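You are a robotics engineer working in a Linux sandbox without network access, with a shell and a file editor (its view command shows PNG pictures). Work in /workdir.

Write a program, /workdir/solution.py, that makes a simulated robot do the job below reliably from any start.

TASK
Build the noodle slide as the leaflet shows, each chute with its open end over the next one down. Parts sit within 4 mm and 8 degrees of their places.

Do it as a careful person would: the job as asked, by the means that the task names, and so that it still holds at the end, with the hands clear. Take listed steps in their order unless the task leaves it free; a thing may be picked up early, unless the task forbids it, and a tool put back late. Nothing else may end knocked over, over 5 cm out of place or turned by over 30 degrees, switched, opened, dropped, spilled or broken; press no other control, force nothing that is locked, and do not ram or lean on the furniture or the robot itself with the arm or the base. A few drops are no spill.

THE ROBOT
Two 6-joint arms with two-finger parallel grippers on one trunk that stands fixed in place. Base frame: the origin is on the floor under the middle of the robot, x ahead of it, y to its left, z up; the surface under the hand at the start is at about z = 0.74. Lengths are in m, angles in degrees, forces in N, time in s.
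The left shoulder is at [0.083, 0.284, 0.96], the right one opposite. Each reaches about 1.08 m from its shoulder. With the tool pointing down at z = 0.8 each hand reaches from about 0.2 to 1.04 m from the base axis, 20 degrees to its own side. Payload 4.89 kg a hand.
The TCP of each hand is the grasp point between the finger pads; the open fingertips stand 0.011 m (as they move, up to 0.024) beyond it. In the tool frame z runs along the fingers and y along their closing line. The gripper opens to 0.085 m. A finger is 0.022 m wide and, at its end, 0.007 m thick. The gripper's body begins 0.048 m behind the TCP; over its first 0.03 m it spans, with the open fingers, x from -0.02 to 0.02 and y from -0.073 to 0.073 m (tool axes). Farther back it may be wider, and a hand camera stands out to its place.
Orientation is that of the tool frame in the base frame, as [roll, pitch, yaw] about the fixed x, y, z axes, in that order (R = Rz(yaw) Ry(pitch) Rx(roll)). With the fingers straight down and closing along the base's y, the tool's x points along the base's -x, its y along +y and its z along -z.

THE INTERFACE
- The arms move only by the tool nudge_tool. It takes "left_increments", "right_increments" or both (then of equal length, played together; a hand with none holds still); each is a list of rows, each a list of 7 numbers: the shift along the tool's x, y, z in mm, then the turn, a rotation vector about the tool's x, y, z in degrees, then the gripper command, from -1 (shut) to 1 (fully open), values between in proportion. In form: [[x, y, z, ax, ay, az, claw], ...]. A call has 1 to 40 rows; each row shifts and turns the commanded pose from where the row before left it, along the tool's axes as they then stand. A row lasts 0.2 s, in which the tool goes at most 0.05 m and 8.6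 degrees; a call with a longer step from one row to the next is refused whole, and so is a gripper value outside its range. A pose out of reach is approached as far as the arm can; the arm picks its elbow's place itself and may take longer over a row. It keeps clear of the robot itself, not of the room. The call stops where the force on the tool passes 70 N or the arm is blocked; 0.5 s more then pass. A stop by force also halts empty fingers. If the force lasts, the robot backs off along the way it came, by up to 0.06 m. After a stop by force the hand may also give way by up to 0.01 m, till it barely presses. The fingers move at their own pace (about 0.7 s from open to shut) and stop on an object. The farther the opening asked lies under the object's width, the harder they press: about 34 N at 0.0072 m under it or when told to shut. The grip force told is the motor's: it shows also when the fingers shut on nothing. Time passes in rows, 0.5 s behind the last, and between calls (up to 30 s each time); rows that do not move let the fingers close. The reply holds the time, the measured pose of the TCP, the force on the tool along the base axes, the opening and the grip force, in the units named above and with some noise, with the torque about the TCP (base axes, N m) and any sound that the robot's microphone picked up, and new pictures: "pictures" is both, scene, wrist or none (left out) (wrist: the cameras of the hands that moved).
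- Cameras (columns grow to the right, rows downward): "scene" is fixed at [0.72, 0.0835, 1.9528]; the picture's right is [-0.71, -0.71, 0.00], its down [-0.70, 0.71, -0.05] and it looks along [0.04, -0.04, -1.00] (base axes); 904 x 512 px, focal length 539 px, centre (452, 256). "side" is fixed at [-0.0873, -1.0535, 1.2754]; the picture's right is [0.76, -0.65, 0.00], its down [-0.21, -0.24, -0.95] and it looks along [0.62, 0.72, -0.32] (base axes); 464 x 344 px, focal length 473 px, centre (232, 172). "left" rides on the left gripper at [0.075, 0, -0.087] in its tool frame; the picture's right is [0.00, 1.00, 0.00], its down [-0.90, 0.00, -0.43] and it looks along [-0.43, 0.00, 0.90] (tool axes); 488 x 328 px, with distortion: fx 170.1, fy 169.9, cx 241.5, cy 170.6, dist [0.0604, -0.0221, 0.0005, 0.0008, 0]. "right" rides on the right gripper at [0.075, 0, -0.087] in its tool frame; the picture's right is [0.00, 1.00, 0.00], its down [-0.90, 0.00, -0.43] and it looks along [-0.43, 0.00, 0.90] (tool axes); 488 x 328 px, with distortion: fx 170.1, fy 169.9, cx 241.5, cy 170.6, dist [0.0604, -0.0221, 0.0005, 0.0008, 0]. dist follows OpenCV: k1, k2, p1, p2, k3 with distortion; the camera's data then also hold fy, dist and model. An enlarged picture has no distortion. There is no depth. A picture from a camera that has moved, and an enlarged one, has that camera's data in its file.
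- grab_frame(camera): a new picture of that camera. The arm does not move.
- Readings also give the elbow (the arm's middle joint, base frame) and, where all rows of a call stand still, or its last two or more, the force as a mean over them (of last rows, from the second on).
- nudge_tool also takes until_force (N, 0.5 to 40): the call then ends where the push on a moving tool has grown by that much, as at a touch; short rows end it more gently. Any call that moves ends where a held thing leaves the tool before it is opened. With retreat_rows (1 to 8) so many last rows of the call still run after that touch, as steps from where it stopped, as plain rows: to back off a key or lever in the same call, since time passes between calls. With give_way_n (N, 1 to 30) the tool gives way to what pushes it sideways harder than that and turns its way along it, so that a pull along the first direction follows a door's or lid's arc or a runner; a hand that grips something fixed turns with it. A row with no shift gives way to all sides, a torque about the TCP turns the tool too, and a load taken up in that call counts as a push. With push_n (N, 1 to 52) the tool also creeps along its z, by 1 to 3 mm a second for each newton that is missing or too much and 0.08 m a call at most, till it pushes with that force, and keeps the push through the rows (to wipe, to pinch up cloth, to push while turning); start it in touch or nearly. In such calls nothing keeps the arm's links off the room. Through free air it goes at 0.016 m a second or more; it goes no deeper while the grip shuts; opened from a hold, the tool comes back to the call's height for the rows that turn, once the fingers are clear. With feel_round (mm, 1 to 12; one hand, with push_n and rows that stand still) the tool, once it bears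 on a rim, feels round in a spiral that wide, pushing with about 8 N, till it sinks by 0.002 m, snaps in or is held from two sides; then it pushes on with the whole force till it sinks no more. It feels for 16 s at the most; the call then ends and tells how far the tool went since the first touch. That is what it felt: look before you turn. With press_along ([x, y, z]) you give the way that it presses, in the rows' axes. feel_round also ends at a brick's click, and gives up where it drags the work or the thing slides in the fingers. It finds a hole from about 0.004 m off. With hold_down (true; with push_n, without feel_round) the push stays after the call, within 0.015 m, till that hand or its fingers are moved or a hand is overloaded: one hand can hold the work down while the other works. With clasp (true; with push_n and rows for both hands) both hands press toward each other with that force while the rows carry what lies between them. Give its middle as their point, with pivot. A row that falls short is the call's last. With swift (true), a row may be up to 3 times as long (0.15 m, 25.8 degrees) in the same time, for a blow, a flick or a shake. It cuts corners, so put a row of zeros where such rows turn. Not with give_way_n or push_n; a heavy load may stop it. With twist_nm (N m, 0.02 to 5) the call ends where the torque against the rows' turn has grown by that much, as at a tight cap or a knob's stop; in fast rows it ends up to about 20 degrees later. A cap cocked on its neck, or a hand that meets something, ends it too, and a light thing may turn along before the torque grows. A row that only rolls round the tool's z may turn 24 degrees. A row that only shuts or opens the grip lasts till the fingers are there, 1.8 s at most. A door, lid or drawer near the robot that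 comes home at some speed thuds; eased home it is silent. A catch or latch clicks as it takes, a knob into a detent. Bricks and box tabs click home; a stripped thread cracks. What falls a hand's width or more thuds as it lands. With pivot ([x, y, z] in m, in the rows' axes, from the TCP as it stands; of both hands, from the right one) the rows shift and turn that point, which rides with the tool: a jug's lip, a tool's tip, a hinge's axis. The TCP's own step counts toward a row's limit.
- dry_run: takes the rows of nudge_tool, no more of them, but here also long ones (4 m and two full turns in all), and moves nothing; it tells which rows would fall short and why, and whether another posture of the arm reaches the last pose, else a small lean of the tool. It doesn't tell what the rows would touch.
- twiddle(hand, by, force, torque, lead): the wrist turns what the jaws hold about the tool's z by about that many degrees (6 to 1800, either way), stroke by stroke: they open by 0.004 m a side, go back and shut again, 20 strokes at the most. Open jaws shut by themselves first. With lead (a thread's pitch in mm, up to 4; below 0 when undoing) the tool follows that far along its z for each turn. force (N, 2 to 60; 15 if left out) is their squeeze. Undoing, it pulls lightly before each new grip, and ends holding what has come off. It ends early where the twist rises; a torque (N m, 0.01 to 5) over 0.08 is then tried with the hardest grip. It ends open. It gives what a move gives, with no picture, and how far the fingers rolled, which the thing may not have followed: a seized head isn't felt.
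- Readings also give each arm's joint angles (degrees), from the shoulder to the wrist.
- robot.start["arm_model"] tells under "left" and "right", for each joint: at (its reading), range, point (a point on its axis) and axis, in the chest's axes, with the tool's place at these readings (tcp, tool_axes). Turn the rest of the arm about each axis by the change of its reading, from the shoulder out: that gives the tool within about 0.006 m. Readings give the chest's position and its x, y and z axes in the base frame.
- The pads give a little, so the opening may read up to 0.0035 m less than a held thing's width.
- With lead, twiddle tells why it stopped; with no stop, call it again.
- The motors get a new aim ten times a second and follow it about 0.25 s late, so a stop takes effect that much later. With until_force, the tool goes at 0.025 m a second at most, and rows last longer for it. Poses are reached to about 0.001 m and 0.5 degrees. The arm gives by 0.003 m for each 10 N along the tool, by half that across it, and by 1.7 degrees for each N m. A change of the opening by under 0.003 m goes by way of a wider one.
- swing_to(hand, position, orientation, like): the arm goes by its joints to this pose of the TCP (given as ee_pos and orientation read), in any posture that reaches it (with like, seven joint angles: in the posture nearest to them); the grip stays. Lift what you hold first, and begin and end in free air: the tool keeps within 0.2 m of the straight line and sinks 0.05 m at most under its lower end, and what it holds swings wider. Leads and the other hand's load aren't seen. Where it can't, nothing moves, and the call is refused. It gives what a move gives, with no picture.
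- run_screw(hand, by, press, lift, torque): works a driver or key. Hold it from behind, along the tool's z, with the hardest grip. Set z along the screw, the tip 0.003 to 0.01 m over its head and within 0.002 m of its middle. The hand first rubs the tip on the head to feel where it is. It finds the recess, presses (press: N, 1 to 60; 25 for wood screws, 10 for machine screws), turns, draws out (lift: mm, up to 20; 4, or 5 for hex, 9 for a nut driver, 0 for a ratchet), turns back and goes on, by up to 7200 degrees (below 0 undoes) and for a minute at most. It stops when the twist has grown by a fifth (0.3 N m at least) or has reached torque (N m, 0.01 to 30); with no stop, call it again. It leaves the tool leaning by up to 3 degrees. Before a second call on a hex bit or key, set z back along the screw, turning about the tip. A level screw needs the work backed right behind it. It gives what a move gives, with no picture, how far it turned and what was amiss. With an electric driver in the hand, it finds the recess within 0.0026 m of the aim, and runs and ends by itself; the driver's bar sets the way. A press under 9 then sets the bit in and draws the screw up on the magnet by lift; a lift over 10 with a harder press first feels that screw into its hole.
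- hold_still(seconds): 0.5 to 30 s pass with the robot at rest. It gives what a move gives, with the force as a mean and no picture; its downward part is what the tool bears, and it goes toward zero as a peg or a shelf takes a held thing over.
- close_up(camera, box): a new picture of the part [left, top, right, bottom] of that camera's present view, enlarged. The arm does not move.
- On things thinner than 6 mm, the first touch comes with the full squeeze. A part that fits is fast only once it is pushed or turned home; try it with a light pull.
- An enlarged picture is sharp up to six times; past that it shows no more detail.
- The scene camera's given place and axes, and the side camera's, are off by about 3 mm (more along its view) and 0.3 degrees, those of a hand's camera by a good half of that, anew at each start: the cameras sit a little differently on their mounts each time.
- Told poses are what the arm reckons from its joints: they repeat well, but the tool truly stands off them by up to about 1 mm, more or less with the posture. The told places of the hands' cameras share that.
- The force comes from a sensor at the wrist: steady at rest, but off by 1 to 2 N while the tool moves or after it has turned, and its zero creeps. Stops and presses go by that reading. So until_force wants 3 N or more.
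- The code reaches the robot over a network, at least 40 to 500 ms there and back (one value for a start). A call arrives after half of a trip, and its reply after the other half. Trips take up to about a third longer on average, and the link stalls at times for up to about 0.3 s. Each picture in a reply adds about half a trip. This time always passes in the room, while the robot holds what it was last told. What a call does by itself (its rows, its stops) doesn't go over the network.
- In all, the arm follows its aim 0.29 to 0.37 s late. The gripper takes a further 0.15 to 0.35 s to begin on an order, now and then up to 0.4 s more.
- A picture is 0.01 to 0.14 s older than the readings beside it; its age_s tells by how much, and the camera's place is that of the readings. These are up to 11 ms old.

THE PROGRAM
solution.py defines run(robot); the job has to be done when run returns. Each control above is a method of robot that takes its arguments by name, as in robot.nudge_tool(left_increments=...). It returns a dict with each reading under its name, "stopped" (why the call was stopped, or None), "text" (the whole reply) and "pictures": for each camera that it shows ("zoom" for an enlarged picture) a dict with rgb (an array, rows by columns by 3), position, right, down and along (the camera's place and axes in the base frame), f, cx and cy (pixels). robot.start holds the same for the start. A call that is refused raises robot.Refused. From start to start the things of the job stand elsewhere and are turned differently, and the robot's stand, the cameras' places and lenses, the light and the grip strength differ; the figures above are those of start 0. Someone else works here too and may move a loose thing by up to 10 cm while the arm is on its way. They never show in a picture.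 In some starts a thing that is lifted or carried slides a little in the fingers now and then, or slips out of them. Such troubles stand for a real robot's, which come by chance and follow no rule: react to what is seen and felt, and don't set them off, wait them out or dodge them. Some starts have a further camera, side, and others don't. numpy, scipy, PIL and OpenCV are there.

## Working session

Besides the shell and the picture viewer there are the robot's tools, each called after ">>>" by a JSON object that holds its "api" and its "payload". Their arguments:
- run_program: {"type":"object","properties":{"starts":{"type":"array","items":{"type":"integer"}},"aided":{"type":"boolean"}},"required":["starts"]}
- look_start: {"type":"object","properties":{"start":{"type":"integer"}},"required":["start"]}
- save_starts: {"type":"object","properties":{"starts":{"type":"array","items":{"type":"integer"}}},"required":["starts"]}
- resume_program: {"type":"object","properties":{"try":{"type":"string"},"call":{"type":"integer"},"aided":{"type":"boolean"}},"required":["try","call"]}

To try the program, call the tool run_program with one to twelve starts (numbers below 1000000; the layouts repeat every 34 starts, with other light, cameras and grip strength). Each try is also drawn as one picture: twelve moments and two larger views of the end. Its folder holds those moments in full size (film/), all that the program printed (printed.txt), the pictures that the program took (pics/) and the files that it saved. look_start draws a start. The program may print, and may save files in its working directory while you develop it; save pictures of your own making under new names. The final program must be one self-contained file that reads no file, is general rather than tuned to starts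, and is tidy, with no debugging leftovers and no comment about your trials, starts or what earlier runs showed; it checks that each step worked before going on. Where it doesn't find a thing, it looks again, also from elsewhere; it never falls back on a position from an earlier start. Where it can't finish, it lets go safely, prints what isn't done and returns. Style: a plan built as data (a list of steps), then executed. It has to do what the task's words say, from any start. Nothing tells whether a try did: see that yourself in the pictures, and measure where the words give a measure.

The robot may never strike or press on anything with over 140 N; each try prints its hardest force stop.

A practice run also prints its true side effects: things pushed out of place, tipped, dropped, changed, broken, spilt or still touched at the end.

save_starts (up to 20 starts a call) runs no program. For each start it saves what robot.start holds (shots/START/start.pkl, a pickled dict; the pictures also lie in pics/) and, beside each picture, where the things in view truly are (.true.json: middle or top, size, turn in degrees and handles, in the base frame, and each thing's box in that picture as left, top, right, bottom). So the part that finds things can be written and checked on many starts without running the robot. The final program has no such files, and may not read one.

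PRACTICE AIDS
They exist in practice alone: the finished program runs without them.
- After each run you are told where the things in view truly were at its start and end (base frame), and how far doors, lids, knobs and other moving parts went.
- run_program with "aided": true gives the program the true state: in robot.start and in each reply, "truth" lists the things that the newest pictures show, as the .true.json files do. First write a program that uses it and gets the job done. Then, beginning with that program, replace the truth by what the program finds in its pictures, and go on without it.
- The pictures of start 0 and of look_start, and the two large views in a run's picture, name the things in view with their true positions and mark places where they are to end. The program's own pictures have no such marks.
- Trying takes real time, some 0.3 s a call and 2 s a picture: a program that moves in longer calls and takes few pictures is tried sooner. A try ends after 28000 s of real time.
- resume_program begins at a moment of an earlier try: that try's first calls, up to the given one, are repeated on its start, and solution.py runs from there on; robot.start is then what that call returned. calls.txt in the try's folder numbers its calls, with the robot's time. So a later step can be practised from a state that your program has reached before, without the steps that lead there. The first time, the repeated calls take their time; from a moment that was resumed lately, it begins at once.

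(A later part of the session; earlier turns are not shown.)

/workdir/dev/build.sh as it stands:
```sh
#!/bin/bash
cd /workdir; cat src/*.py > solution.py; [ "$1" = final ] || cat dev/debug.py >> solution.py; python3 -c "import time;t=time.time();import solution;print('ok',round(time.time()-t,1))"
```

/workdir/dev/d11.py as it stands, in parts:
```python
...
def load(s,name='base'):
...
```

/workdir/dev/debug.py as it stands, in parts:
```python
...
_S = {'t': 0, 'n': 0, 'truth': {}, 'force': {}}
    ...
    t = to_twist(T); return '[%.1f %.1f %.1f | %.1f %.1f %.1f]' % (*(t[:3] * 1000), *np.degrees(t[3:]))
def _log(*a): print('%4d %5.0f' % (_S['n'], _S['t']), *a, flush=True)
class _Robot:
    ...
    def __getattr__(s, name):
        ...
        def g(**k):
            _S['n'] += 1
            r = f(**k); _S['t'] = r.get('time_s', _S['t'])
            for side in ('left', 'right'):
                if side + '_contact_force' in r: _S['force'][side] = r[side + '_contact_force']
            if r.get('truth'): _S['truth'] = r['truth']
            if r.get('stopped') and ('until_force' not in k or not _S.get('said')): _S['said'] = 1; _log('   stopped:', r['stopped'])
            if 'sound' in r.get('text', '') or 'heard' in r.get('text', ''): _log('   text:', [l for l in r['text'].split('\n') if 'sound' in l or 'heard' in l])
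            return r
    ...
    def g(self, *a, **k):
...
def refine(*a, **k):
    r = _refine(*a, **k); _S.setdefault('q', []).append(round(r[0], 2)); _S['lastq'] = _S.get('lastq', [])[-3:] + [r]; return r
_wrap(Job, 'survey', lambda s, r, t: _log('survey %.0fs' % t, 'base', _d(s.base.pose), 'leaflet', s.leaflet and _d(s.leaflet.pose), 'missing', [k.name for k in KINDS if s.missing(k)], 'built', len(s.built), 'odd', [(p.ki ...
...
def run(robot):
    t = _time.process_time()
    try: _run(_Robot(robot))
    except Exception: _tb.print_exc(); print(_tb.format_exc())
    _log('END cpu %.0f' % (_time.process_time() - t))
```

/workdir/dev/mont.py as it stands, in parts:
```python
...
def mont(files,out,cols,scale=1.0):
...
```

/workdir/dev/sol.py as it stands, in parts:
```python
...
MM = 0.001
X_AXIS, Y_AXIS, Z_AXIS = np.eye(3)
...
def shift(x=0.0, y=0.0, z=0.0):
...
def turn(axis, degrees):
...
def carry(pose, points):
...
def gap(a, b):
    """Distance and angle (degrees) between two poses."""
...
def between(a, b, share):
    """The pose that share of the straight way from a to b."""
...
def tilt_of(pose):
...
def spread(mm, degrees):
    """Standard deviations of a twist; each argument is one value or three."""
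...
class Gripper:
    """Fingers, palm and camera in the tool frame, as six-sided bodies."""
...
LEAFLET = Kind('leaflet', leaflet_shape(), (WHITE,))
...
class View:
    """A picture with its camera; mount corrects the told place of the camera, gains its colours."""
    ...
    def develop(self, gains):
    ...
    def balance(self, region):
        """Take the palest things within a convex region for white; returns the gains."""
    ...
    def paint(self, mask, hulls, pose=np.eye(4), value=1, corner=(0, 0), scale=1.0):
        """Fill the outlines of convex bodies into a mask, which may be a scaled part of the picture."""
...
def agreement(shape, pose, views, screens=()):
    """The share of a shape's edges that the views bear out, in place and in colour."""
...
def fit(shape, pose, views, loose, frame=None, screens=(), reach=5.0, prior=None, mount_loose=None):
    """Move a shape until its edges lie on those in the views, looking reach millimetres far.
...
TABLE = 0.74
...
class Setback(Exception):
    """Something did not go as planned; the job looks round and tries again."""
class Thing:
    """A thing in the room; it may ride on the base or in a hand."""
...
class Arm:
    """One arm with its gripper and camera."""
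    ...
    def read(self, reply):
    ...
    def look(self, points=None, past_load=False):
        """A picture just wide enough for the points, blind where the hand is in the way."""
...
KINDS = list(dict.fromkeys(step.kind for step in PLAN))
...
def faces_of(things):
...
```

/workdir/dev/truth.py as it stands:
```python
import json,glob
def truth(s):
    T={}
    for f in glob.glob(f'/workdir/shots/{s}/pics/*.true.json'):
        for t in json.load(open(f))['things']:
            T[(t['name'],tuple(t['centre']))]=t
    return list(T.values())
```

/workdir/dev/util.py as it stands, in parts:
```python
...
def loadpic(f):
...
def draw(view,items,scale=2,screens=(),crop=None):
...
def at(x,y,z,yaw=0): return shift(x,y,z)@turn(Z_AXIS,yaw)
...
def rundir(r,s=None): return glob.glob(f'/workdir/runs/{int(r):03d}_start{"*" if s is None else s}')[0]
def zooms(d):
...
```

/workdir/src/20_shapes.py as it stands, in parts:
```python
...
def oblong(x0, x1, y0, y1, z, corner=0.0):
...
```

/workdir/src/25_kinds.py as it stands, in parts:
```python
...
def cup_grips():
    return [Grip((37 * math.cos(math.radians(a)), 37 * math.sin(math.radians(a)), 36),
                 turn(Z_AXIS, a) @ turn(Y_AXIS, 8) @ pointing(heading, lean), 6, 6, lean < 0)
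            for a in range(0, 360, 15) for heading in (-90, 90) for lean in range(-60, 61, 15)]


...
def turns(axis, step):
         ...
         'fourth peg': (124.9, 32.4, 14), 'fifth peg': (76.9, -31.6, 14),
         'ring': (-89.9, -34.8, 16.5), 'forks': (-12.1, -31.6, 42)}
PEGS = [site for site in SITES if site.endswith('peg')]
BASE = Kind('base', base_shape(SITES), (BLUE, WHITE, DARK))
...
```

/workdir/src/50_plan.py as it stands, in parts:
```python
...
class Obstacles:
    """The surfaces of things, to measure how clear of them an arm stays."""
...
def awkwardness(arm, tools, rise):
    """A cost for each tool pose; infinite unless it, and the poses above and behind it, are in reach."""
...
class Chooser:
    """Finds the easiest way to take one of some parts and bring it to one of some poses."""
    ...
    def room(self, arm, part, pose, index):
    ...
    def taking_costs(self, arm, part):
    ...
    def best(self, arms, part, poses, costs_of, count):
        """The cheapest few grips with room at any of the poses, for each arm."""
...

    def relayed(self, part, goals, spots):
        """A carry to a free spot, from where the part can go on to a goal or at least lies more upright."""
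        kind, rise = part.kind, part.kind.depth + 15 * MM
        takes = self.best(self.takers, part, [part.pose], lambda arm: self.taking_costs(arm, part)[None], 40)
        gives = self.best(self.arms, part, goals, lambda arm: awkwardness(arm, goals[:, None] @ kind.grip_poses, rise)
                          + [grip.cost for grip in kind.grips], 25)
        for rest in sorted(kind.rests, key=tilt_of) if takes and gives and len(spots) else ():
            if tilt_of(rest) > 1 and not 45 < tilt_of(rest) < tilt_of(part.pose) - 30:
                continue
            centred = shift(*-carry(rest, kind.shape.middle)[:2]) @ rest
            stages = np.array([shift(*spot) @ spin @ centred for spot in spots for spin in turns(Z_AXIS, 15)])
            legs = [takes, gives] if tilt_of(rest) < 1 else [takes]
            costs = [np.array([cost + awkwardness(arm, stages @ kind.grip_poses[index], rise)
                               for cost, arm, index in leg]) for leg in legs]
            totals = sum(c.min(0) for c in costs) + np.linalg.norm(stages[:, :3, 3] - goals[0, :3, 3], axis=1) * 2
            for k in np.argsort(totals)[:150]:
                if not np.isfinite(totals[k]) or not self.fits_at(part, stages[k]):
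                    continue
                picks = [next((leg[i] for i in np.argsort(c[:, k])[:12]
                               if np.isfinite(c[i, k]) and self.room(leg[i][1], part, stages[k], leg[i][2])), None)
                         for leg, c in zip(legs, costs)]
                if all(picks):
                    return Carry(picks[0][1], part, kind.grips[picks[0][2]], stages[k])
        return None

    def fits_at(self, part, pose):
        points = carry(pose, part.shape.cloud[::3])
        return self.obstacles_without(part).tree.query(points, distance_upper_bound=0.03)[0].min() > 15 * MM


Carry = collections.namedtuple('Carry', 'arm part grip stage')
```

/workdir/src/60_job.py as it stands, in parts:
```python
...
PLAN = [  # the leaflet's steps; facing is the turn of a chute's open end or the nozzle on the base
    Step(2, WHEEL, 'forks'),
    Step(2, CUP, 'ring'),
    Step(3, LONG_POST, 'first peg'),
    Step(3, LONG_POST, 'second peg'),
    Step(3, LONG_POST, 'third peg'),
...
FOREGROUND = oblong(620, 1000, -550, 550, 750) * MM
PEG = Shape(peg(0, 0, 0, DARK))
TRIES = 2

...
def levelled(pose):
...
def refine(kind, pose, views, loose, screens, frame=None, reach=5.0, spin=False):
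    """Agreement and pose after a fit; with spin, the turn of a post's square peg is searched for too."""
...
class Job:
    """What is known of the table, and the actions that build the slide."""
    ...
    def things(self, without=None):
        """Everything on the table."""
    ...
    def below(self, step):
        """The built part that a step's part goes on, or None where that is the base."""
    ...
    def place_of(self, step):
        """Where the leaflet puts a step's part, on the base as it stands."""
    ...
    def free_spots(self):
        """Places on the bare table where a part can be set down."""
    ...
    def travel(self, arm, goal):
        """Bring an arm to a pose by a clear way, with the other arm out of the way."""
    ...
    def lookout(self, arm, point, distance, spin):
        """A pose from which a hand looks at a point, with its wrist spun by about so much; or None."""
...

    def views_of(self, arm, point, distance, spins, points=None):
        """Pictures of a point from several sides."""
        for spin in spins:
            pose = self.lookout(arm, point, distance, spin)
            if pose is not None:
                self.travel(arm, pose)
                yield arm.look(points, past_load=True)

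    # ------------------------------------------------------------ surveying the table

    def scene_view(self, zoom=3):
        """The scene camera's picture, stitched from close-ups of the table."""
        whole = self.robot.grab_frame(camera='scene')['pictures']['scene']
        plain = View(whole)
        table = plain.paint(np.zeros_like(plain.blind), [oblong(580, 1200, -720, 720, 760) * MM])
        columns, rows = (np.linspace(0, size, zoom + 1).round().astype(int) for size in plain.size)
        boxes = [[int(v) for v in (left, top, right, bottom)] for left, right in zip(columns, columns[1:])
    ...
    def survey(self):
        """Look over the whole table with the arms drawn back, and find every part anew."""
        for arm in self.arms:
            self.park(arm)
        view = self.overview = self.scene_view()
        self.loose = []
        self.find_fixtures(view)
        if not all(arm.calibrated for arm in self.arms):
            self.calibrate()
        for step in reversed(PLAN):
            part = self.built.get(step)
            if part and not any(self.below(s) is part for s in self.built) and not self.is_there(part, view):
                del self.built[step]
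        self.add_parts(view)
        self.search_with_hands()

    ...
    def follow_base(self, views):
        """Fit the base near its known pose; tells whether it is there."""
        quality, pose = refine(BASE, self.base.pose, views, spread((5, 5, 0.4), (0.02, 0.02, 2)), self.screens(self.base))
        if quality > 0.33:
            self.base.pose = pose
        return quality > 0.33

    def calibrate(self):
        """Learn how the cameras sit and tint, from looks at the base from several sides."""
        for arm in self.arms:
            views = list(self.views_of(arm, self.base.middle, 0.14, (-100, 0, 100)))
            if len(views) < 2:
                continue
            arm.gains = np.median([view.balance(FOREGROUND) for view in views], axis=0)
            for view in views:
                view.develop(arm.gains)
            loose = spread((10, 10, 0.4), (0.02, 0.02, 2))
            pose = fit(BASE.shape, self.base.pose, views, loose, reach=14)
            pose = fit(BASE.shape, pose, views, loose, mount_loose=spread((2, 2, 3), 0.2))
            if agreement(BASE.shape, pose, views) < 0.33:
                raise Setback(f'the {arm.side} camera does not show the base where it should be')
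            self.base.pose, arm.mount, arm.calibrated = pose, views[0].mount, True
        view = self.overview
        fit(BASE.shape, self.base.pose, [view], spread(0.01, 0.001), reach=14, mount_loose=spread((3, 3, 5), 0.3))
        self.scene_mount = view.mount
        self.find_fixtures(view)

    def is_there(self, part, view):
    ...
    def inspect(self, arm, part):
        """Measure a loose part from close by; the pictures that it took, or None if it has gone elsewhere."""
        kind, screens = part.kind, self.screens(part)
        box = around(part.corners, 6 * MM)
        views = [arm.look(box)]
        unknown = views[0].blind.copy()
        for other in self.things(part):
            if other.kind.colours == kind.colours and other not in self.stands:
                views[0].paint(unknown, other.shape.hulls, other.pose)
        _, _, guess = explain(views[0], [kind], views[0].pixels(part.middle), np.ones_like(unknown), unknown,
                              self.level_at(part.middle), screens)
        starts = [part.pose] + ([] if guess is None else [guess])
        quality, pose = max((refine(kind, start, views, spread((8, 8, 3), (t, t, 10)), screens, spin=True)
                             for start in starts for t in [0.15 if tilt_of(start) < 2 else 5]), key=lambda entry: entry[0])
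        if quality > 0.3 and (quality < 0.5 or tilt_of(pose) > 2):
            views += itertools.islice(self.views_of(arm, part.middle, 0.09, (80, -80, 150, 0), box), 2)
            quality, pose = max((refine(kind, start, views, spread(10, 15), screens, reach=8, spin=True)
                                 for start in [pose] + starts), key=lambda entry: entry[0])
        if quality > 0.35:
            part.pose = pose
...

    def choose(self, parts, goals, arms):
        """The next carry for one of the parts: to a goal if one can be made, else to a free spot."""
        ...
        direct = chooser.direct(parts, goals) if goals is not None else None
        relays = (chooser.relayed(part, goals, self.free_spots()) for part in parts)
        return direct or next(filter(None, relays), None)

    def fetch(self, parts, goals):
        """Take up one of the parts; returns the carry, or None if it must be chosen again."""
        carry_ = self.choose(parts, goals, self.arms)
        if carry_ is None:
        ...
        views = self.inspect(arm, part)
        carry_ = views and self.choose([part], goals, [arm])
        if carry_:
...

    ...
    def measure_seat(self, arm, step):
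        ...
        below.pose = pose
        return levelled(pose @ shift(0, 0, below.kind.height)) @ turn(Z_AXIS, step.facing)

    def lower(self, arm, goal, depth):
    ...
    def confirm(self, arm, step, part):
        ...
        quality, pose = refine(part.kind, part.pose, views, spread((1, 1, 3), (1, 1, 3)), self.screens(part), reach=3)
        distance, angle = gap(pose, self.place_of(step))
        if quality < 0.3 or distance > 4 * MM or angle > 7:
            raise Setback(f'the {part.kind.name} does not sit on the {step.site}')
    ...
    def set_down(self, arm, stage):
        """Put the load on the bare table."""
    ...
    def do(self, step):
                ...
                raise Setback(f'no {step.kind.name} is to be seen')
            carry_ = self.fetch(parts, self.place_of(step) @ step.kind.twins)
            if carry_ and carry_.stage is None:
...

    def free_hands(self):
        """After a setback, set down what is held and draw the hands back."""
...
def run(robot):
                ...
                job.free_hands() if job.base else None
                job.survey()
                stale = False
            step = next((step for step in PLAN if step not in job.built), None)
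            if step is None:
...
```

View /workdir/dev/o.png

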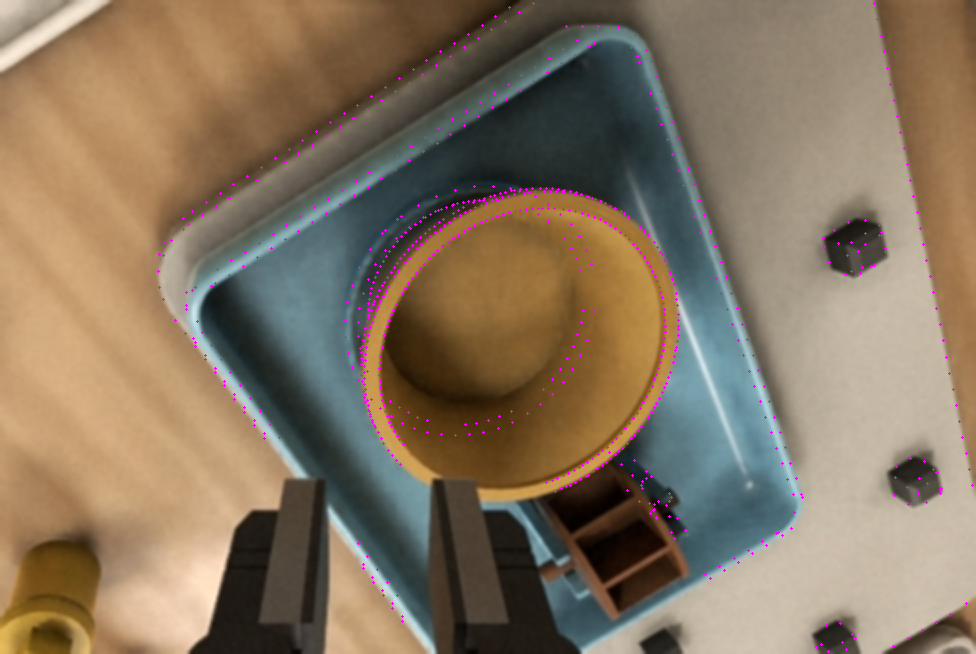

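```bash
cd /workdir; python3 - <<'E'
def sub(p,*pairs):
    s=open(p).read()
    for a,b in pairs:
        assert s.count(a)==1,(p,a,s.count(a))
        s=s.replace(a,b)
    open(p,'w').write(s)
open('dev/sub.py','w').write('''def sub(p,*pairs):
    s=open('/workdir/'+p).read()
    for a,b in pairs:
        assert s.count(a)==1,(p,a,s.count(a))
        s=s.replace(a,b)
    open('/workdir/'+p,'w').write(s)
def cut(p,a,b,new):
    s=open('/workdir/'+p).read(); assert s.count(a)==1,(p,a,s.count(a)); i=s.index(a); j=len(s) if b is None else s.index(b,i)
    open('/workdir/'+p,'w').write(s[:i]+new+s[j:])
''')
import sys; sys.path.insert(0,'dev')
from sub import *
sub('src/25_kinds.py',("(-89.9, -34.8, 16.5)","(-89.9, -34.8, 15.7)"),("37 * math.cos(math.radians(a)), 37 * math.sin(math.radians(a)), 36)","38 * math.cos(math.radians(a)), 38 * math.sin(math.radians(a)), 35)"),("depth=7","depth=6"))
cut('src/60_job.py','    def views_of(','    # ------------------------------------------------------------ surveying','''    def views_of(self, arm, point, distance, spins, cuts=(None,)):
        """Pictures from several sides of a point; cuts are the sets of points to take a picture of."""
        for spin in spins:
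            pose = self.lookout(arm, point, distance, spin)
            if pose is not None:
                self.travel(arm, pose)
                yield from (arm.look(points, past_load=True) for points in cuts)

''')
cut('src/60_job.py','    def calibrate(','        view = self.overview\n','''    def calibrate(self):
        """Learn how the cameras sit and tint, from looks at the base from several sides."""
        quarters = [carry(self.base.pose, oblong(x - 60, x + 60, y - 50, y + 50, 20) * MM)
                    for x in (-95, 95) for y in (-55, 55)]
        for arm in self.arms:
            views = list(self.views_of(arm, self.base.middle, 0.13, (-110, 0, 110), [None] + quarters))
            if len(views) <= 5:
                continue
            arm.gains = np.median([view.balance(FOREGROUND) for view in views[::5]], axis=0)
            for view in views:
                view.develop(arm.gains)
            loose, screens = spread((10, 10, 0.2), (0.02, 0.02, 2)), self.screens(self.base)
            pose = fit(BASE.shape, self.base.pose, views[::5], loose, screens=screens, reach=14)
            for reach in (6, 2):
                pose = fit(BASE.shape, pose, views, loose, screens=screens, reach=reach, prior=self.base.pose,
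                           mount_loose=spread((2, 2, 3), 0.2))
            if agreement(BASE.shape, pose, views, screens) < 0.4:
                raise Setback(f'the {arm.side} camera does not show the base where it should be')
            self.base.pose, arm.mount, arm.calibrated = pose, views[0].mount, True
''')
sub('src/60_job.py',("(80, -80, 150, 0), box)","(80, -80, 150, 0), [box])"),
("""        quality, pose = refine(BASE, self.base.pose, views, spread((5, 5, 0.4), (0.02, 0.02, 2)), self.screens(self.base))
        if quality > 0.33:
            self.base.pose = pose
        return quality > 0.33
""","""        flat = shift(0, 0, TABLE - self.base.pose[2, 3]) @ levelled(self.base.pose)
        firm, loose = (refine(BASE, flat, views, spread((mm, mm, 0.2), (0.02, 0.02, mm / 4)), self.screens(self.base),
                              reach=mm + 1.5) for mm in (0.7, 7))
        quality, pose = loose if loose[0] > firm[0] + 0.05 else firm
        if quality > 0.4:
            self.base.pose = pose
        return quality > 0.4
"""),
("""        return levelled(pose @ shift(0, 0, below.kind.height)) @ turn(Z_AXIS, step.facing)
""","""        top = levelled(pose @ shift(0, 0, below.kind.height)) @ turn(Z_AXIS, step.facing)
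        return between(top, shift(*(top - seat)[:3, 3]) @ seat, 0.6)
"""),
("distance, angle = gap(pose, self.place_of(step))","distance, angle = gap(pose, part.pose)"),
("if quality < 0.3 or distance > 4 * MM or angle > 7:","if quality < 0.3 or distance > 3.5 * MM or angle > 6:"),
("""    def free_hands(self):""","""    def clear_round_slide(self):
        \"\"\"Move out the loose parts that the growing slide would shut in.\"\"\"
        slide = [Thing(step.kind, self.place_of(step)) for step in PLAN[:-1] if step not in self.built]
        later = Obstacles([t for t in self.things() if t not in self.loose + self.stands] + slide)
        chooser = Chooser(self.arms, self.arms, lambda part: later, ())
        for part in [part for part in self.loose if not chooser.is_handy(part)]:
            self.move_aside(part, [spot for spot in self.free_spots() if later.tree.query(spot)[0] > 0.09])

    def move_aside(self, part, spots):
        \"\"\"Put a part on one of the spots if that can be done; tells whether it could.\"\"\"
        if part in self.loose and self.choose([part], None, self.arms, spots):
            plan = self.fetch([part], None, spots)
            if plan:
                self.set_down(plan.arm, plan.stage)
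            return True
        return False

    def free_hands(self):"""),
("def choose(self, parts, goals, arms):","def choose(self, parts, goals, arms, spots):"),
("chooser.relayed(part, goals, self.free_spots())","chooser.relayed(part, goals, spots)"),
("def fetch(self, parts, goals):","def fetch(self, parts, goals, spots):"),
("self.choose(parts, goals, self.arms)","self.choose(parts, goals, self.arms, spots)"),
("self.choose([part], goals, [arm])","self.choose([part], goals, [arm], spots)"),
("self.place_of(step) @ step.kind.twins)","self.place_of(step) @ step.kind.twins, self.free_spots())"),
("""                job.survey()
""","""                job.survey()
                job.clear_round_slide()
"""),("TRIES = 2","TRIES = 3"))
s=open('src/60_job.py').read().replace('carry_','plan'); open('src/60_job.py','w').write(s)
cut('src/50_plan.py','    def relayed(','    def fits_at','''    def is_handy(self, part):
        """Whether a part can be taken with ease, in several ways."""
        takes = self.best(self.takers, part, [part.pose], lambda arm: self.taking_costs(arm, part)[None], 8)
        return sum(cost < 8 for cost, _, _ in takes) >= 8

    def relayed(self, part, goals, spots):
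        """A carry to a free spot, from where the part can go on to a goal (if any) or at least lies more upright."""
        kind, rise = part.kind, part.kind.depth + 15 * MM
        takes = self.best(self.takers, part, [part.pose], lambda arm: self.taking_costs(arm, part)[None], 40)
        onward = [] if goals is None else [self.best(
            self.arms, part, goals,
            lambda arm: awkwardness(arm, goals[:, None] @ kind.grip_poses, rise) + [g.cost for g in kind.grips], 25)]
        toward = (part.pose if goals is None else goals[0])[:3, 3]
        for rest in sorted(kind.rests, key=tilt_of) if takes and all(onward) and len(spots) else ():
            if tilt_of(rest) > 1 and not 45 < tilt_of(rest) < tilt_of(part.pose) - 30:
                continue
            centred = shift(*-carry(rest, kind.shape.middle)[:2]) @ rest
            stages = np.array([shift(*spot) @ spin @ centred for spot in spots for spin in turns(Z_AXIS, 15)])
            legs = [takes] + (onward if tilt_of(rest) < 1 else [])
            costs = [np.array([cost + awkwardness(arm, stages @ kind.grip_poses[index], rise)
                               for cost, arm, index in leg]) for leg in legs]
            totals = sum(c.min(0) for c in costs) + np.linalg.norm(stages[:, :3, 3] - toward, axis=1) * 2
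            fitting = (k for k in np.argsort(totals) if np.isfinite(totals[k]) and self.fits_at(part, stages[k]))
            for k in itertools.islice(fitting, 150):
                picks = [next((leg[i] for i in np.argsort(c[:, k])[:12]
                               if np.isfinite(c[i, k]) and self.room(leg[i][1], part, stages[k], leg[i][2])), None)
                         for leg, c in zip(legs, costs)]
                if all(picks):
                    return Carry(picks[0][1], part, kind.grips[picks[0][2]], stages[k])
        return None

''')
sub('dev/debug.py',("def _log(*a): print('%4d %5.0f' % (_S['n'], _S['t']), *a, flush=True)","""_LOG = []; _LOOKS = []
def _log(*a):
    line = ' '.join(['%4d %5.0f' % (_S['n'], _S['t']), *map(str, a)]); _LOG.append(line)
    if a[0] in ('END',): print(line[:150])"""),
(".append(round(r[0], 2))",".append(round(float(r[0]), 2))"),
("    except Exception: _tb.print_exc(); print(_tb.format_exc())\n    _log('END cpu %.0f' % (_time.process_time() - t))","""    except Exception: _LOG.append(_tb.format_exc()); print(_tb.format_exc()[-500:])
    _log('END', 'cpu %.0f' % (_time.process_time() - t), 'built', len(_S['job'].built))
    open('log.txt', 'w').write('\\n'.join(_LOG) + '\\n'); _pickle.dump(_LOOKS, open('looks.pkl', 'wb'))
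import sys as _sys
_jinit = Job.__init__
def _ji(self, r): _jinit(self, r); _S['job'] = self
Job.__init__ = _ji
_look = Arm.look
def _lk(self, *a, **k):
    v = _look(self, *a, **k); j = _S['job']; f = _sys._getframe(1)
    role = lambda t: 'held' if t.carrier in j.arms else 'loose' if t in j.loose else 'fixed'
    _LOOKS.append(dict(n=_S['n'], by=f.f_code.co_name, side=self.side, width=self.width, mount=self.mount, gains=self.gains, pose=self.pose,
                       truth=_S['truth'], past=k.get('past_load'), things=[(t.kind.name, t.pose, role(t)) for t in [j.base, j.leaflet, *j.loose, *j.built.values()] if t]))
    return v
Arm.look = _lk"""),
("if r.get('stopped') and ('until_force' not in k or not _S.get('said')): _S['said'] = 1; _log","if r.get('stopped') and 'as much as was asked' not in r['stopped']: _log"))
E
dev/build.sh; sed -n 1,60p dev/plan_test.py
```

```text
ok 0.6
from data import *
import time,pickle,types
KN={'long post':LONG_POST,'short post':SHORT_POST,'chute':CHUTE,'spout':SPOUT,'water wheel':WHEEL,'noodle slide base':BASE}
STEPS=[(WHEEL,'forks',0),(CUP,'ring',0)]+[(LONG_POST,p,0) for p in PEGS[:4]]+[(SHORT_POST,PEGS[4],0),(LONG_POST,PEGS[0],0),(SHORT_POST,PEGS[0],0),(LONG_POST,PEGS[1],0),(SHORT_POST,PEGS[2],0),(CHUTE,PEGS[4],180),(CHUTE,PEGS[3],-90),(CHUTE,PEGS[2],0),(CHUTE,PEGS[1],0),(SPOUT,PEGS[0],0)]
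B=np.array([(0.56,-0.75),(1.4,0.8)])
def world(s):
    st=pickle.load(open(f'shots/{s}/start.pkl','rb')); robot=types.SimpleNamespace(start=st)
    v=View(st['pictures']['scene']); v.balance(REGION)
    things=[]
    for t in truth(s):
        k=KN[t['name']]; P=at(*t['centre'],t['yaw'])@turn(Y_AXIS,-t['tilt'] if k is CHUTE else 0)@shift(*-k.shape.middle); things.append(Thing(k,P))
    l=find_large(v,LEAFLET,B)
    if l is None: print('no leaflet'); l=at(1.03,[t for t in things if t.kind is BASE][0].pose[1,3],TABLE)
    things.append(Thing(LEAFLET,l))
    F=find_parts(v,[CUP],B,v.paint(np.zeros_like(v.blind),LEAFLET.shape.hulls,l),lambda p:TABLE+.002)
    if F: things.append(Thing(CUP,max(F,key=lambda f:f[0])[2]))
    return robot,things,v
def why(C,part,goals,things):
    k=part.kind; O=Obstacles([t for t in things if t is not part]); print(k.name,desc(part.pose),'->',desc(goals[0]))
    for label,poses in (('take',[part.pose]),('give',goals[:4])):
      for arm in C.arms:
        R=collections.Counter(); n=0
        for P in poses:
            c=awkwardness(arm,P@k.grip_poses,k.depth+.015)
            for i in np.nonzero(np.isfinite(c))[0]:
                g=k.grips[i]; T=P@g.pose
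                if not suits(k,g): R['self']+=1; continue
                if has_room(arm,O,k,P,g): R['OK']+=1; continue
                q=arm.linkage.solve(T)[0]; G=Gripper.at(g.opening); d=G.distances(carry(inverse(T),O.points))
                if d.min()<.003: R['body%d'%(d.argmin()//2)]+=1
                elif carry(T,G.corners)[:,2].min()<LOW+.001: R['floor']+=1
                elif O.clearance(arm,q,g.opening,floor=TABLE)<.003: R['link']+=1
                else: R['back']+=1
        print('   ',label,arm.side,dict(R))
if __name__=='__main__':
  for s in map(int,sys.argv[1:]):
    robot,things,v=world(s); arms=[Arm(robot,x) for x in ('left','right')]
    base=[t for t in things if t.kind is BASE][0]; loose=[t for t in things if t.kind.grips]; h={k:0 for k in SITES}; out=[]; t0=time.time()
    spots=[(x,y,TABLE) for x in np.arange(.63,1,.03) for y in np.arange(-.5,.5,.03) if (v.lookup(v.labels,v.pixels(circle(22,740,x*1000,y*1000)*MM),0)==WOOD).all()]
    for kind,site,yaw in STEPS:
        goals=base.pose@shift(*np.array(SITES[site])*MM)@shift(0,0,h[site])@turn(Z_AXIS,yaw)@kind.twins; h[site]+=kind.height
        parts=[p for p in loose if p.kind is kind]; txt=kind.name[:2]+':'
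        if not parts: out.append(txt+'none'); continue
        for it in range(3):
            for a in arms: a.pose=a.rest
            C=Chooser(arms,arms,lambda p:Obstacles([t for t in things if t is not p]),[])
            c=C.direct(parts,goals)
            if c is None:
                for p in parts:
                    c=C.relayed(p,goals,spots)
                    if c: break
            if c is None:
                txt+='FAIL'
                if os.environ.get('WHY'): why(C,parts[0],goals,things)
                break
            T=c.part.pose@c.grip.pose; txt+='%s%d/w%d/c%.0f'%(c.arm.side[0],180-tilt_of(T),c.grip.width*1000,c.grip.cost)
            if c.stage is None: break
            c.part.pose=c.stage; txt+='>RELAY>'; parts=[c.part]
        p=c.part if c else parts[0]; p.pose=goals[0]; loose.remove(p); out.append(txt)
    print(s,'%.0fs'%(time.time()-t0),' '.join(out),flush=True)
```

>>> {"api": "run_program", "payload": {"starts": [0,1,3,7], "aided": true}}

```text
start 0: the program ran to its end; ended at 726 s after 419 calls; force stops 0; side effects: none; picture: runs/012_start0/film.png
truly, at the start (base frame, m): noodle slide base middle [0.879, -0.062, 0.765], turned -89.0 degrees; short post middle [0.687, 0.016, 0.764], turned -65.0 degrees; chute middle [0.677, -0.461, 0.765], turned 167.0 degrees; long post middle [0.737, 0.246, 0.786], turned -176.0 degrees; chute middle [0.776, -0.316, 0.765], turned -90.0 degrees; long post middle [0.8, 0.475, 0.782], turned -157.0 degrees; short post middle [0.985, 0.468, 0.764], turned -38.0 degrees; chute middle [0.855, -0.316, 0.765], turned -90.0 degrees; long post middle [0.714, 0.176, 0.786], turned -77.0 degrees; long post middle [1.026, 0.231, 0.782], turned 83.0 degrees; chute middle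 [0.934, -0.316, 0.765], turned -90.0 degrees; long post middle [0.882, 0.189, 0.786], turned -74.0 degrees; long post middle [0.673, 0.105, 0.782], turned 154.0 degrees; short post middle [0.748, 0.362, 0.768], turned 77.0 degrees; spout middle [0.67, -0.05, 0.759], turned 94.0 degrees; water wheel middle [0.905, -0.44, 0.769], turned -90.0 degrees
truly, at the end (base frame, m): noodle slide base middle [0.879, -0.062, 0.765], turned -89.0 degrees; short post middle [0.847, -0.14, 0.778], turned -89.0 degrees; chute middle [0.847, -0.144, 0.811], turned 91.0 degrees; long post middle [0.912, -0.187, 0.796], turned -179.0 degrees; chute middle [0.925, 0.055, 0.78], turned -86.0 degrees; long post middle [0.958, 0.071, 0.868], turned -178.0 degrees; short post middle [0.958, 0.071, 0.922], turned -88.0 degrees; chute middle [0.959, -0.122, 0.883], turned -85.0 degrees; long post middle [0.958, 0.071, 0.796], turned 1.0 degrees; long post middle [0.959, -0.021, 0.796], turned 91.0 degrees; chute middle [0.917, -0.187, 0.847], turned -179.0 degrees; long post middle [0.958, -0.021, 0.868], turned -89.0 degrees; long post middle [0.959, -0.126, 0.796], turned 91.0 degrees; short post middle [0.959, -0.126, 0.85], turned 3.0 degrees; spout middle [0.67, -0.05, 0.759], turned 94.0 degrees; water wheel middle [0.846, -0.05, 0.782], turned -89.0 degrees
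Trying again: the chute cannot be put in place as it is held
Trying again: the base is not to be seen
Trying again: the base is not to be seen
Trying again: the base is not to be seen
Trying again: the base is not to be seen
 419   724 END cpu 43 built 14

start 1: the program ran to its end; ended at 953 s after 455 calls; force stops 0; side effects: none; picture: runs/012_start1/film.png
truly, at the start (base frame, m): noodle slide base middle [0.872, -0.082, 0.765], turned 95.0 degrees; short post middle [0.79, 0.222, 0.768], turned -95.0 degrees; chute middle [0.63, -0.526, 0.761], turned -91.0 degrees; long post middle [0.681, -0.117, 0.782], turned 155.0 degrees; chute middle [0.711, -0.394, 0.765], turned 168.0 degrees; long post middle [0.746, 0.224, 0.786], turned 19.0 degrees; short post middle [0.944, 0.322, 0.768], turned -121.0 degrees; chute middle [0.855, -0.366, 0.765], turned -90.0 degrees; long post middle [0.636, 0.211, 0.782], turned -167.0 degrees; long post middle [0.668, -0.055, 0.782], turned -134.0 degrees; chute middle [0.934, -0.366, 0.765], turned -90.0 degrees; long post middle [0.859, 0.128, 0.786], turned 166.0 degrees; long post middle [0.698, 0.464, 0.782], turned -50.0 degrees; short post middle [0.607, 0.039, 0.764], turned -80.0 degrees; spout middle [0.932, -0.616, 0.759], turned -139.0 degrees; water wheel middle [0.905, -0.49, 0.769], turned -90.0 degrees
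truly, at the end (base frame, m): noodle slide base middle [0.872, -0.082, 0.765], turned 95.0 degrees; short post middle [0.787, -0.023, 0.85], turned -85.0 degrees; chute middle [0.825, 0.04, 0.847], turned 5.0 degrees; long post middle [0.804, -0.22, 0.796], turned -175.0 degrees; chute middle [0.897, 0.002, 0.811], turned -85.0 degrees; long post middle [0.804, -0.22, 0.868], turned 5.0 degrees; short post middle [0.897, -0.002, 0.778], turned -86.0 degrees; chute middle [0.787, -0.028, 0.883], turned 95.0 degrees; long post middle [0.787, -0.024, 0.796], turned -175.0 degrees; long post middle [0.796, -0.129, 0.796], turned -175.0 degrees; chute middle [0.796, -0.133, 0.919], turned 96.0 degrees; long post middle [0.796, -0.129, 0.868], turned 96.0 degrees; long post middle [0.829, 0.04, 0.796], turned -85.0 degrees; short post middle [0.804, -0.219, 0.922], turned -85.0 degrees; spout middle [0.802, -0.203, 0.953], turned 95.0 degrees; water wheel middle [0.904, -0.092, 0.782], turned -85.0 degrees
 455   953 END cpu 37 built 16

start 3: the program ran to its end; ended at 686 s after 321 calls; force stops 0; side effects: none; picture: runs/012_start3/film.png
truly, at the start (base frame, m): noodle slide base middle [0.836, 0.068, 0.765], turned -91.0 degrees; short post middle [0.869, 0.267, 0.768], turned 177.0 degrees; chute middle [0.67, -0.078, 0.762], turned -102.0 degrees; long post middle [0.639, 0.41, 0.782], turned 49.0 degrees; chute middle [0.776, -0.216, 0.765], turned -90.0 degrees; long post middle [0.849, 0.592, 0.782], turned 70.0 degrees; short post middle [0.7, 0.328, 0.768], turned -90.0 degrees; chute middle [0.831, -0.239, 0.765], turned -90.0 degrees; long post middle [0.993, 0.192, 0.782], turned 134.0 degrees; long post middle [0.94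, 0.316, 0.786], turned -29.0 degrees; chute middle [1.073, -0.254, 0.761], turned -93.0 degrees; long post middle [0.834, 0.343, 0.786], turned 149.0 degrees; long post middle [0.654, 0.032, 0.782], turned 159.0 degrees; short post middle [1.041, 0.326, 0.764], turned 83.0 degrees; spout middle [0.697, -0.444, 0.759], turned -155.0 degrees; water wheel middle [0.905, -0.34, 0.769], turned -90.0 degrees
truly, at the end (base frame, m): noodle slide base middle [0.836, 0.068, 0.765], turned -91.0 degrees; short post middle [0.803, -0.008, 0.778], turned 179.0 degrees; chute middle [0.669, -0.078, 0.762], turned -103.0 degrees; long post middle [0.917, 0.199, 0.868], turned -1.0 degrees; chute middle [0.776, -0.216, 0.765], turned -90.0 degrees; long post middle [0.866, -0.057, 0.796], turned 1.0 degrees; short post middle [0.7, 0.328, 0.768], turned -90.0 degrees; chute middle [0.831, -0.239, 0.765], turned -90.0 degrees; long post middle [0.993, 0.192, 0.782], turned 134.0 degrees; long post middle [0.916, 0.107, 0.796], turned -91.0 degrees; chute middle [1.073, -0.254, 0.761], turned -93.0 degrees; long post middle [0.915, 0.002, 0.796], turned 90.0 degrees; long post middle [0.917, 0.199, 0.796], turned 180.0 degrees; short post middle [1.041, 0.326, 0.764], turned 83.0 degrees; spout middle [0.697, -0.444, 0.759], turned -155.0 degrees; water wheel middle [0.804, 0.08, 0.782], turned -91.0 degrees
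Trying again: no grip is free on a long post
Trying again: no grip is free on a long post
Trying again: no grip is free on a long post
Trying again: no grip is free on a long post
Trying again: no grip is free on a long post
Trying again: no grip is free on a long post
Trying again: no grip is free on a long post
Trying again: no grip is free on a long post
Trying again: no grip is free on a long post
Trying again: no grip is free on a long post
Trying again: no grip is free on a long post
 321   681 END cpu 86 built 8

start 7: the program ran to its end; ended at 800 s after 436 calls; force stops 0; side effects: none; picture: runs/012_start7/film.png
truly, at the start (base frame, m): noodle slide base middle [0.83, 0.002, 0.765], turned -88.0 degrees; short post middle [0.994, 0.505, 0.764], turned -44.0 degrees; chute middle [0.697, -0.266, 0.765], turned -90.0 degrees; long post middle [0.784, 0.336, 0.786], turned -85.0 degrees; chute middle [0.776, -0.266, 0.765], turned -90.0 degrees; long post middle [0.65, 0.143, 0.782], turned -35.0 degrees; short post middle [0.664, -0.036, 0.764], turned -127.0 degrees; chute middle [0.855, -0.266, 0.765], turned -90.0 degrees; long post middle [0.624, 0.203, 0.782], turned -92.0 degrees; long post middle [0.886, 0.233, 0.786], turned -56.0 degrees; chute middle [0.934, -0.266, 0.765], turned -90.0 degrees; long post middle [0.873, 0.424, 0.786], turned -64.0 degrees; long post middle [0.978, 0.121, 0.782], turned -99.0 degrees; short post middle [0.611, 0.357, 0.764], turned -49.0 degrees; spout middle [0.723, -0.473, 0.759], turned 5.0 degrees; water wheel middle [0.905, -0.39, 0.769], turned -90.0 degrees
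truly, at the end (base frame, m): noodle slide base middle [0.83, 0.002, 0.765], turned -88.0 degrees; short post middle [0.906, 0.136, 0.922], turned -87.0 degrees; chute middle [0.872, -0.122, 0.847], turned -178.0 degrees; long post middle [0.905, 0.136, 0.868], turned -88.0 degrees; chute middle [0.801, -0.081, 0.811], turned 93.0 degrees; long post middle [0.913, -0.061, 0.796], turned -87.0 degrees; short post middle [0.801, -0.077, 0.778], turned -178.0 degrees; chute middle [0.873, 0.103, 0.795], turned 164.0 degrees; long post middle [0.867, -0.122, 0.796], turned -88.0 degrees; long post middle [0.909, 0.044, 0.796], turned -89.0 degrees; chute middle [0.913, -0.057, 0.883], turned -87.0 degrees; long post middle [0.908, 0.044, 0.868], turned -89.0 degrees; long post middle [0.905, 0.136, 0.796], turned 92.0 degrees; short post middle [0.913, -0.061, 0.85], turned -87.0 degrees; spout middle [0.723, -0.473, 0.759], turned 5.0 degrees; water wheel middle [0.799, 0.013, 0.782], turned -88.0 degrees
Trying again: the base is not where it was
Trying again: no grip is free on a chute
Trying again: no grip is free on a chute
Trying again: no grip is free on a chute
Trying again: no grip is free on a chute
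 436   798 END cpu 51 built 14
```

```bash
cd /workdir; tail -22 runs/012_start0/log.txt | cut -c1-200; echo; tail -18 runs/012_start7/log.txt | cut -c1-200; echo; head -8 runs/012_start3/log.txt | cut -c1-200; grep -v -e 'hold ' -e 'took ' -e 'lower ' -e 'seat ' -e BUILT -e inspect runs/012_start1/log.txt | cut -c1-150 | awk 'NR<3 || NR%2' | tail -22
```

```text
 334   616   hold [0.67, 0.66] False w40.0 [0.1 0.3 0.3 | 0.3 -0.3 0.1] loose [0.2 0.5 0.3 | 0.8 -0.3 -0.0] ERR [-2.5 -0.6  1. ] y-0.1 t0.3/0
 339   626   lower short 0.7 off [-0.2 -0.4 0.7 | -0.2 0.1 0.1] F [-2.1, 0.5, 2.6]
 343   632 BUILT 6 chute fourth peg [0.8] [0.7 -0.5 0.4 | 0.3 1.0 0.4] ERR [-2.  -0.2 -0.7] y0.0 t0.0/0
 343   632   choose 0.0s ('right', 'chute', '(853.4 -317.3 753.9 y-90.0 t0.2)', 'w40 c1.6 slant 21', False)
 345   636   inspect 1 [0.56, 0.68] (853.7 -322.0 745.5 y-89.9 t0.3) ERR [-1.2 -2.   0.6] y0.1 t0.3/0
 345   636   choose 0.0s ('right', 'chute', '(853.7 -322.0 745.5 y-89.9 t0.3)', 'w40 c0.4 slant 31', False)
 352   648   took w40.0 [0.1 0.0 -0.6 | 0.2 -0.2 -0.1]
 355   653   seat [0.49, 0.5, 0.76] base (879.0 -62.5 739.7 y-89.3 t0.0) [65.8 78.9 122.0 | -0.0 -0.0 0.1]
 356   653   hold [0.52, 0.59] False w40.0 [2.5 -0.6 -0.6 | -2.1 -0.7 0.6] loose [2.5 -0.6 -0.6 | -2.1 -0.7 0.6] ERR [-1.1 -4.4  0.5] y0.2 t2.6/1
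 361   663   lower short 1.9 off [0.3 0.3 1.9 | 0.0 0.0 0.3] F [-0.9, 0.1, 3.1]
 365   669 BUILT 7 chute third peg [0.73] [1.7 -1.2 0.8 | -0.2 1.0 0.2] ERR [-1.3 -1.2 -1.2] y-0.1 t0.0/0
 365   669   choose 0.0s ('right', 'chute', '(775.2 -317.4 753.9 y-90.0 t0.2)', 'w40 c1.6 slant 33', False)
 367   673   inspect 1 [0.6, 0.77] (774.9 -323.2 745.4 y-90.0 t0.5) ERR [-1.  -3.3  0.5] y0.0 t0.5/0
 367   673   choose 0.0s ('right', 'chute', '(774.9 -323.2 745.4 y-90.0 t0.5)', 'w40 c1.6 slant 34', False)
 374   686   took w40.4 [0.3 0.0 0.4 | 0.5 0.0 -0.3]
 376   692   seat [0.39, 0.38] base (1047.0 221.4 740.0 y-81.1 t0.0) False
 376   692 SETBACK the chute cannot be put in place as it is held [0.39, 0.38] (878.2 -63.0 740.0 y-89.3 t0.0)
 389   706 SETBACK the base is not to be seen [0.01, 0.02] (1047.9 216.6 740.0 y-85.1 t0.0)
 399   712 SETBACK the base is not to be seen [0.01, 0.02] (1047.7 215.8 740.0 y-85.0 t0.0)
 409   718 SETBACK the base is not to be seen [0.01, 0.02] (1047.9 216.6 740.0 y-85.1 t0.0)
 419   724 SETBACK the base is not to be seen [0.01, 0.02] (1047.9 216.2 740.0 y-85.1 t0.0)
 419   724 END cpu 43 built 14

 393   762 SETBACK the base is not where it was [0.4, 0.4] (830.3 1.5 739.9 y-87.8 t0.0)
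 406   777 survey 3s base (829.9 1.8 740.0 y-88.0 t0.0) leaflet (1011.7 7.7 745.1 y1.3 t1.3) missing [] built 14 odd [('chute', '(876.9 110.8 791.5 y156.9 t176.6)')]
 406   777   choose 0.0s None
 406   777   choose 0.2s None
 406   777 SETBACK no grip is free on a chute [] (799.0 13.2 782.0 y-87.7 t0.0)
 416   784 survey 3s base (829.9 1.8 740.0 y-88.0 t0.0) leaflet (1011.7 7.7 745.2 y1.3 t1.3) missing [] built 14 odd [('chute', '(877.0 111.0 791.5 y157.0 t176.2)')]
 416   784   choose 0.0s None
 416   784   choose 0.1s None
 416   784 SETBACK no grip is free on a chute [] (798.9 13.2 782.0 y-87.8 t0.0)
 426   791 survey 3s base (829.9 1.7 740.0 y-88.0 t0.0) leaflet (1011.7 7.7 745.2 y1.3 t1.3) missing [] built 14 odd [('chute', '(877.1 111.0 791.4 y157.0 t176.1)')]
 426   791   choose 0.0s None
 426   791   choose 0.1s None
 426   791 SETBACK no grip is free on a chute [] (799.0 13.2 782.0 y-87.8 t0.0)
 436   798 survey 3s base (829.9 1.7 740.0 y-88.0 t0.0) leaflet (1011.7 7.7 745.2 y1.3 t1.3) missing [] built 14 odd [('chute', '(889.1 108.6 790.3 y-21.1 t167.1)')]
 436   798   choose 0.0s None
 436   798   choose 0.1s None
 436   798 SETBACK no grip is free on a chute [] (799.0 13.2 782.0 y-87.8 t0.0)
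 436   798 END cpu 51 built 14

  45    81 mounts [1.2 0.1 -0.6 | 0.0 -0.2 -0.0] [1.5 -0.7 -1.6 | -0.0 0.0 -0.1] [1.3 1.2 -0.2 | 0.2 -0.0 -0.1] [array([0.89, 1.  , 1.15]), array([0.9 , 0.99, 1.13])]
  45    81 survey 13s base (834.9 68.4 740.0 y-90.5 t0.0) leaflet (1041.6 59.9 745.3 y3.7 t1.2) missing [] built 0 odd []
  45    81   choose 0.3s ('left', 'long post', '(986.8 188.1 754.7 y-45.9 t0.1)', 'w26 c0.0 slant 15', '(930.0 525.0 740.0 y-105.0 t0.0)')
  45    81   choose 0.3s ('left', 'long post', '(986.8 188.1 754.7 y-45.9 t0.1)', 'w26 c0.0 slant 15', '(930.0 525.0 740.0 y-105.0 t0.0)')
  49   112   inspect None [0.26, 0.26] (986.8 188.1 754.7 y-45.9 t0.1) ERR [-6.3 -3.9 14.7] y0.1 t0.1/0
  49   112   choose 0.1s ('right', 'water wheel', '(902.2 -337.7 777.0 y-89.1 t0.0)', 'w48 c0.0 slant 0', False)
  52   129   inspect 1 [0.76, 0.77] (904.4 -339.8 768.3 y90.0 t0.0) ERR [-0.6  0.2 -0.7] y-180.0 t0.0/11
  52   129   choose 0.0s ('right', 'water wheel', '(904.4 -339.8 768.3 y90.0 t0.0)', 'w48 c0.0 slant 0', False)
  47    69 mounts [-1.0 1.7 -0.6 | 0.0 -0.0 -0.3] [-2.1 -0.4 -0.3 | -0.2 0.2 -0.5] [-0.0 0.1 0.9 | -0.2 0.1 -0.4] [array([0.94, 0.99, 1.08]), array([0
  47    69 survey 8s base (871.9 -80.9 740.0 y95.2 t0.0) leaflet (1018.9 -91.1 745.4 y-1.7 t1.1) missing [] built 0 odd []
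  47    69   choose 0.1s ('right', 'water wheel', '(903.7 -488.0 776.8 y-90.0 t0.0)', 'w48 c0.0 slant 0', False)
  68   123   choose 0.0s ('left', 'cup', '(924.1 201.8 754.5 y-2.3 t0.0)', 'w6 c0.0 slant 31', False)
  90   173   choose 0.1s ('right', 'long post', '(678.4 -120.2 754.7 y-24.4 t0.1)', 'w26 c0.0 slant 0', False)
 114   225   choose 0.1s ('right', 'long post', '(664.8 -59.2 754.7 y-42.4 t0.1)', 'w26 c0.0 slant 0', False)
 136   265   choose 0.1s ('right', 'long post', '(632.1 203.1 754.7 y9.5 t0.2)', 'w26 c0.0 slant 0', False)
 159   307   choose 0.0s ('left', 'long post', '(692.0 453.0 754.6 y41.2 t0.2)', 'w26 c0.0 slant 0', False)
 182   358   choose 0.1s ('left', 'short post', '(937.1 316.5 754.9 y-28.9 t0.1)', 'w26 c0.0 slant 15', False)
 204   399   choose 0.0s ('right', 'long post', '(741.7 218.5 754.7 y16.9 t0.1)', 'w26 c0.0 slant 15', False)
 228   458   choose 0.0s ('left', 'long post', '(854.1 124.0 754.8 y-13.7 t0.1)', 'w26 c0.0 slant 15', False)
 255   522   choose 0.1s ('right', 'short post', '(604.1 32.8 755.1 y10.0 t0.1)', 'w26 c0.0 slant 0', False)
 278   577   choose 0.0s ('left', 'short post', '(785.1 216.7 754.8 y-6.9 t0.0)', 'w26 c0.0 slant 0', False)
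 301   626   choose 0.0s ('right', 'chute', '(705.6 -392.5 753.2 y167.9 t0.1)', 'w40 c0.4 slant 17', False)
 363   743   choose 0.0s ('right', 'chute', '(630.2 -519.0 753.5 y88.6 t0.1)', 'w40 c0.0 slant 15', False)
 386   800   choose 0.0s ('right', 'chute', '(853.0 -369.9 754.0 y-89.7 t0.3)', 'w40 c0.0 slant 0', False)
 409   851   choose 0.0s ('right', 'chute', '(931.3 -369.6 754.4 y-89.6 t0.2)', 'w40 c0.0 slant 0', False)
 432   900   choose 0.0s ('right', 'spout', '(940.9 -600.8 754.4 y-138.9 t0.1)', 'w30 c0.0 slant 15', False)
 455   953 END cpu 37 built 16
```

```bash
cd /workdir; cat >> dev/util.py <<'E'
import pickle
KN={k.name:k for k in KINDS+[BASE,LEAFLET]}
def looks(r,s):
    d=rundir(r,s); Z=zooms(d); L={l['n']:l for l in pickle.load(open(d+'/looks.pkl','rb'))}
    for n,l in L.items(): l['file']=Z.get(n)
    return L
def replay(l):
    v=View(loadpic(l['file']),l['mount'],l['gains']); v.paint(v.blind,Gripper.at(l['width']).hulls[:-1],l['pose'])
    T=[]
    for name,P,role in l['things']:
        t=Thing(KN[name],P); t.role=role; T.append(t)
        if role=='held' and l['past']: v.paint(v.blind,t.shape.hulls,P)
    v.blind=cv2.dilate(v.blind,np.ones((3,3)),iterations=round(v.f/60)); return v,T
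def overlay(l,scale=1.3):
    v,T=replay(l); im=draw(v,[(t.shape,t.pose) for t in T if t.kind is not LEAFLET],scale,faces_of(T))
    cv2.putText(im,'%d %s %s'%(l['n'],l['by'],l['side']),(4,16),0,.55,(255,255,255),2); return im
E
cat > dev/show.py <<'E'
from util import *
ims=[]
for a in sys.argv[1:]:
    r,s,ns=a.split('/'); L=looks(r,s)
    for n in ns.split(','):
        lo,hi=map(int,(n.split('-')*2)[:2]); ims+=[overlay(L[k],1.2) for k in sorted(L) if lo<=k<=hi]
mont(ims,'dev/o.png',min(3,len(ims)),1)
E
python3 dev/show.py 12/0/376 12/7/393 12/3/46-49 12/0/354-356
```

```text
(no output)
```

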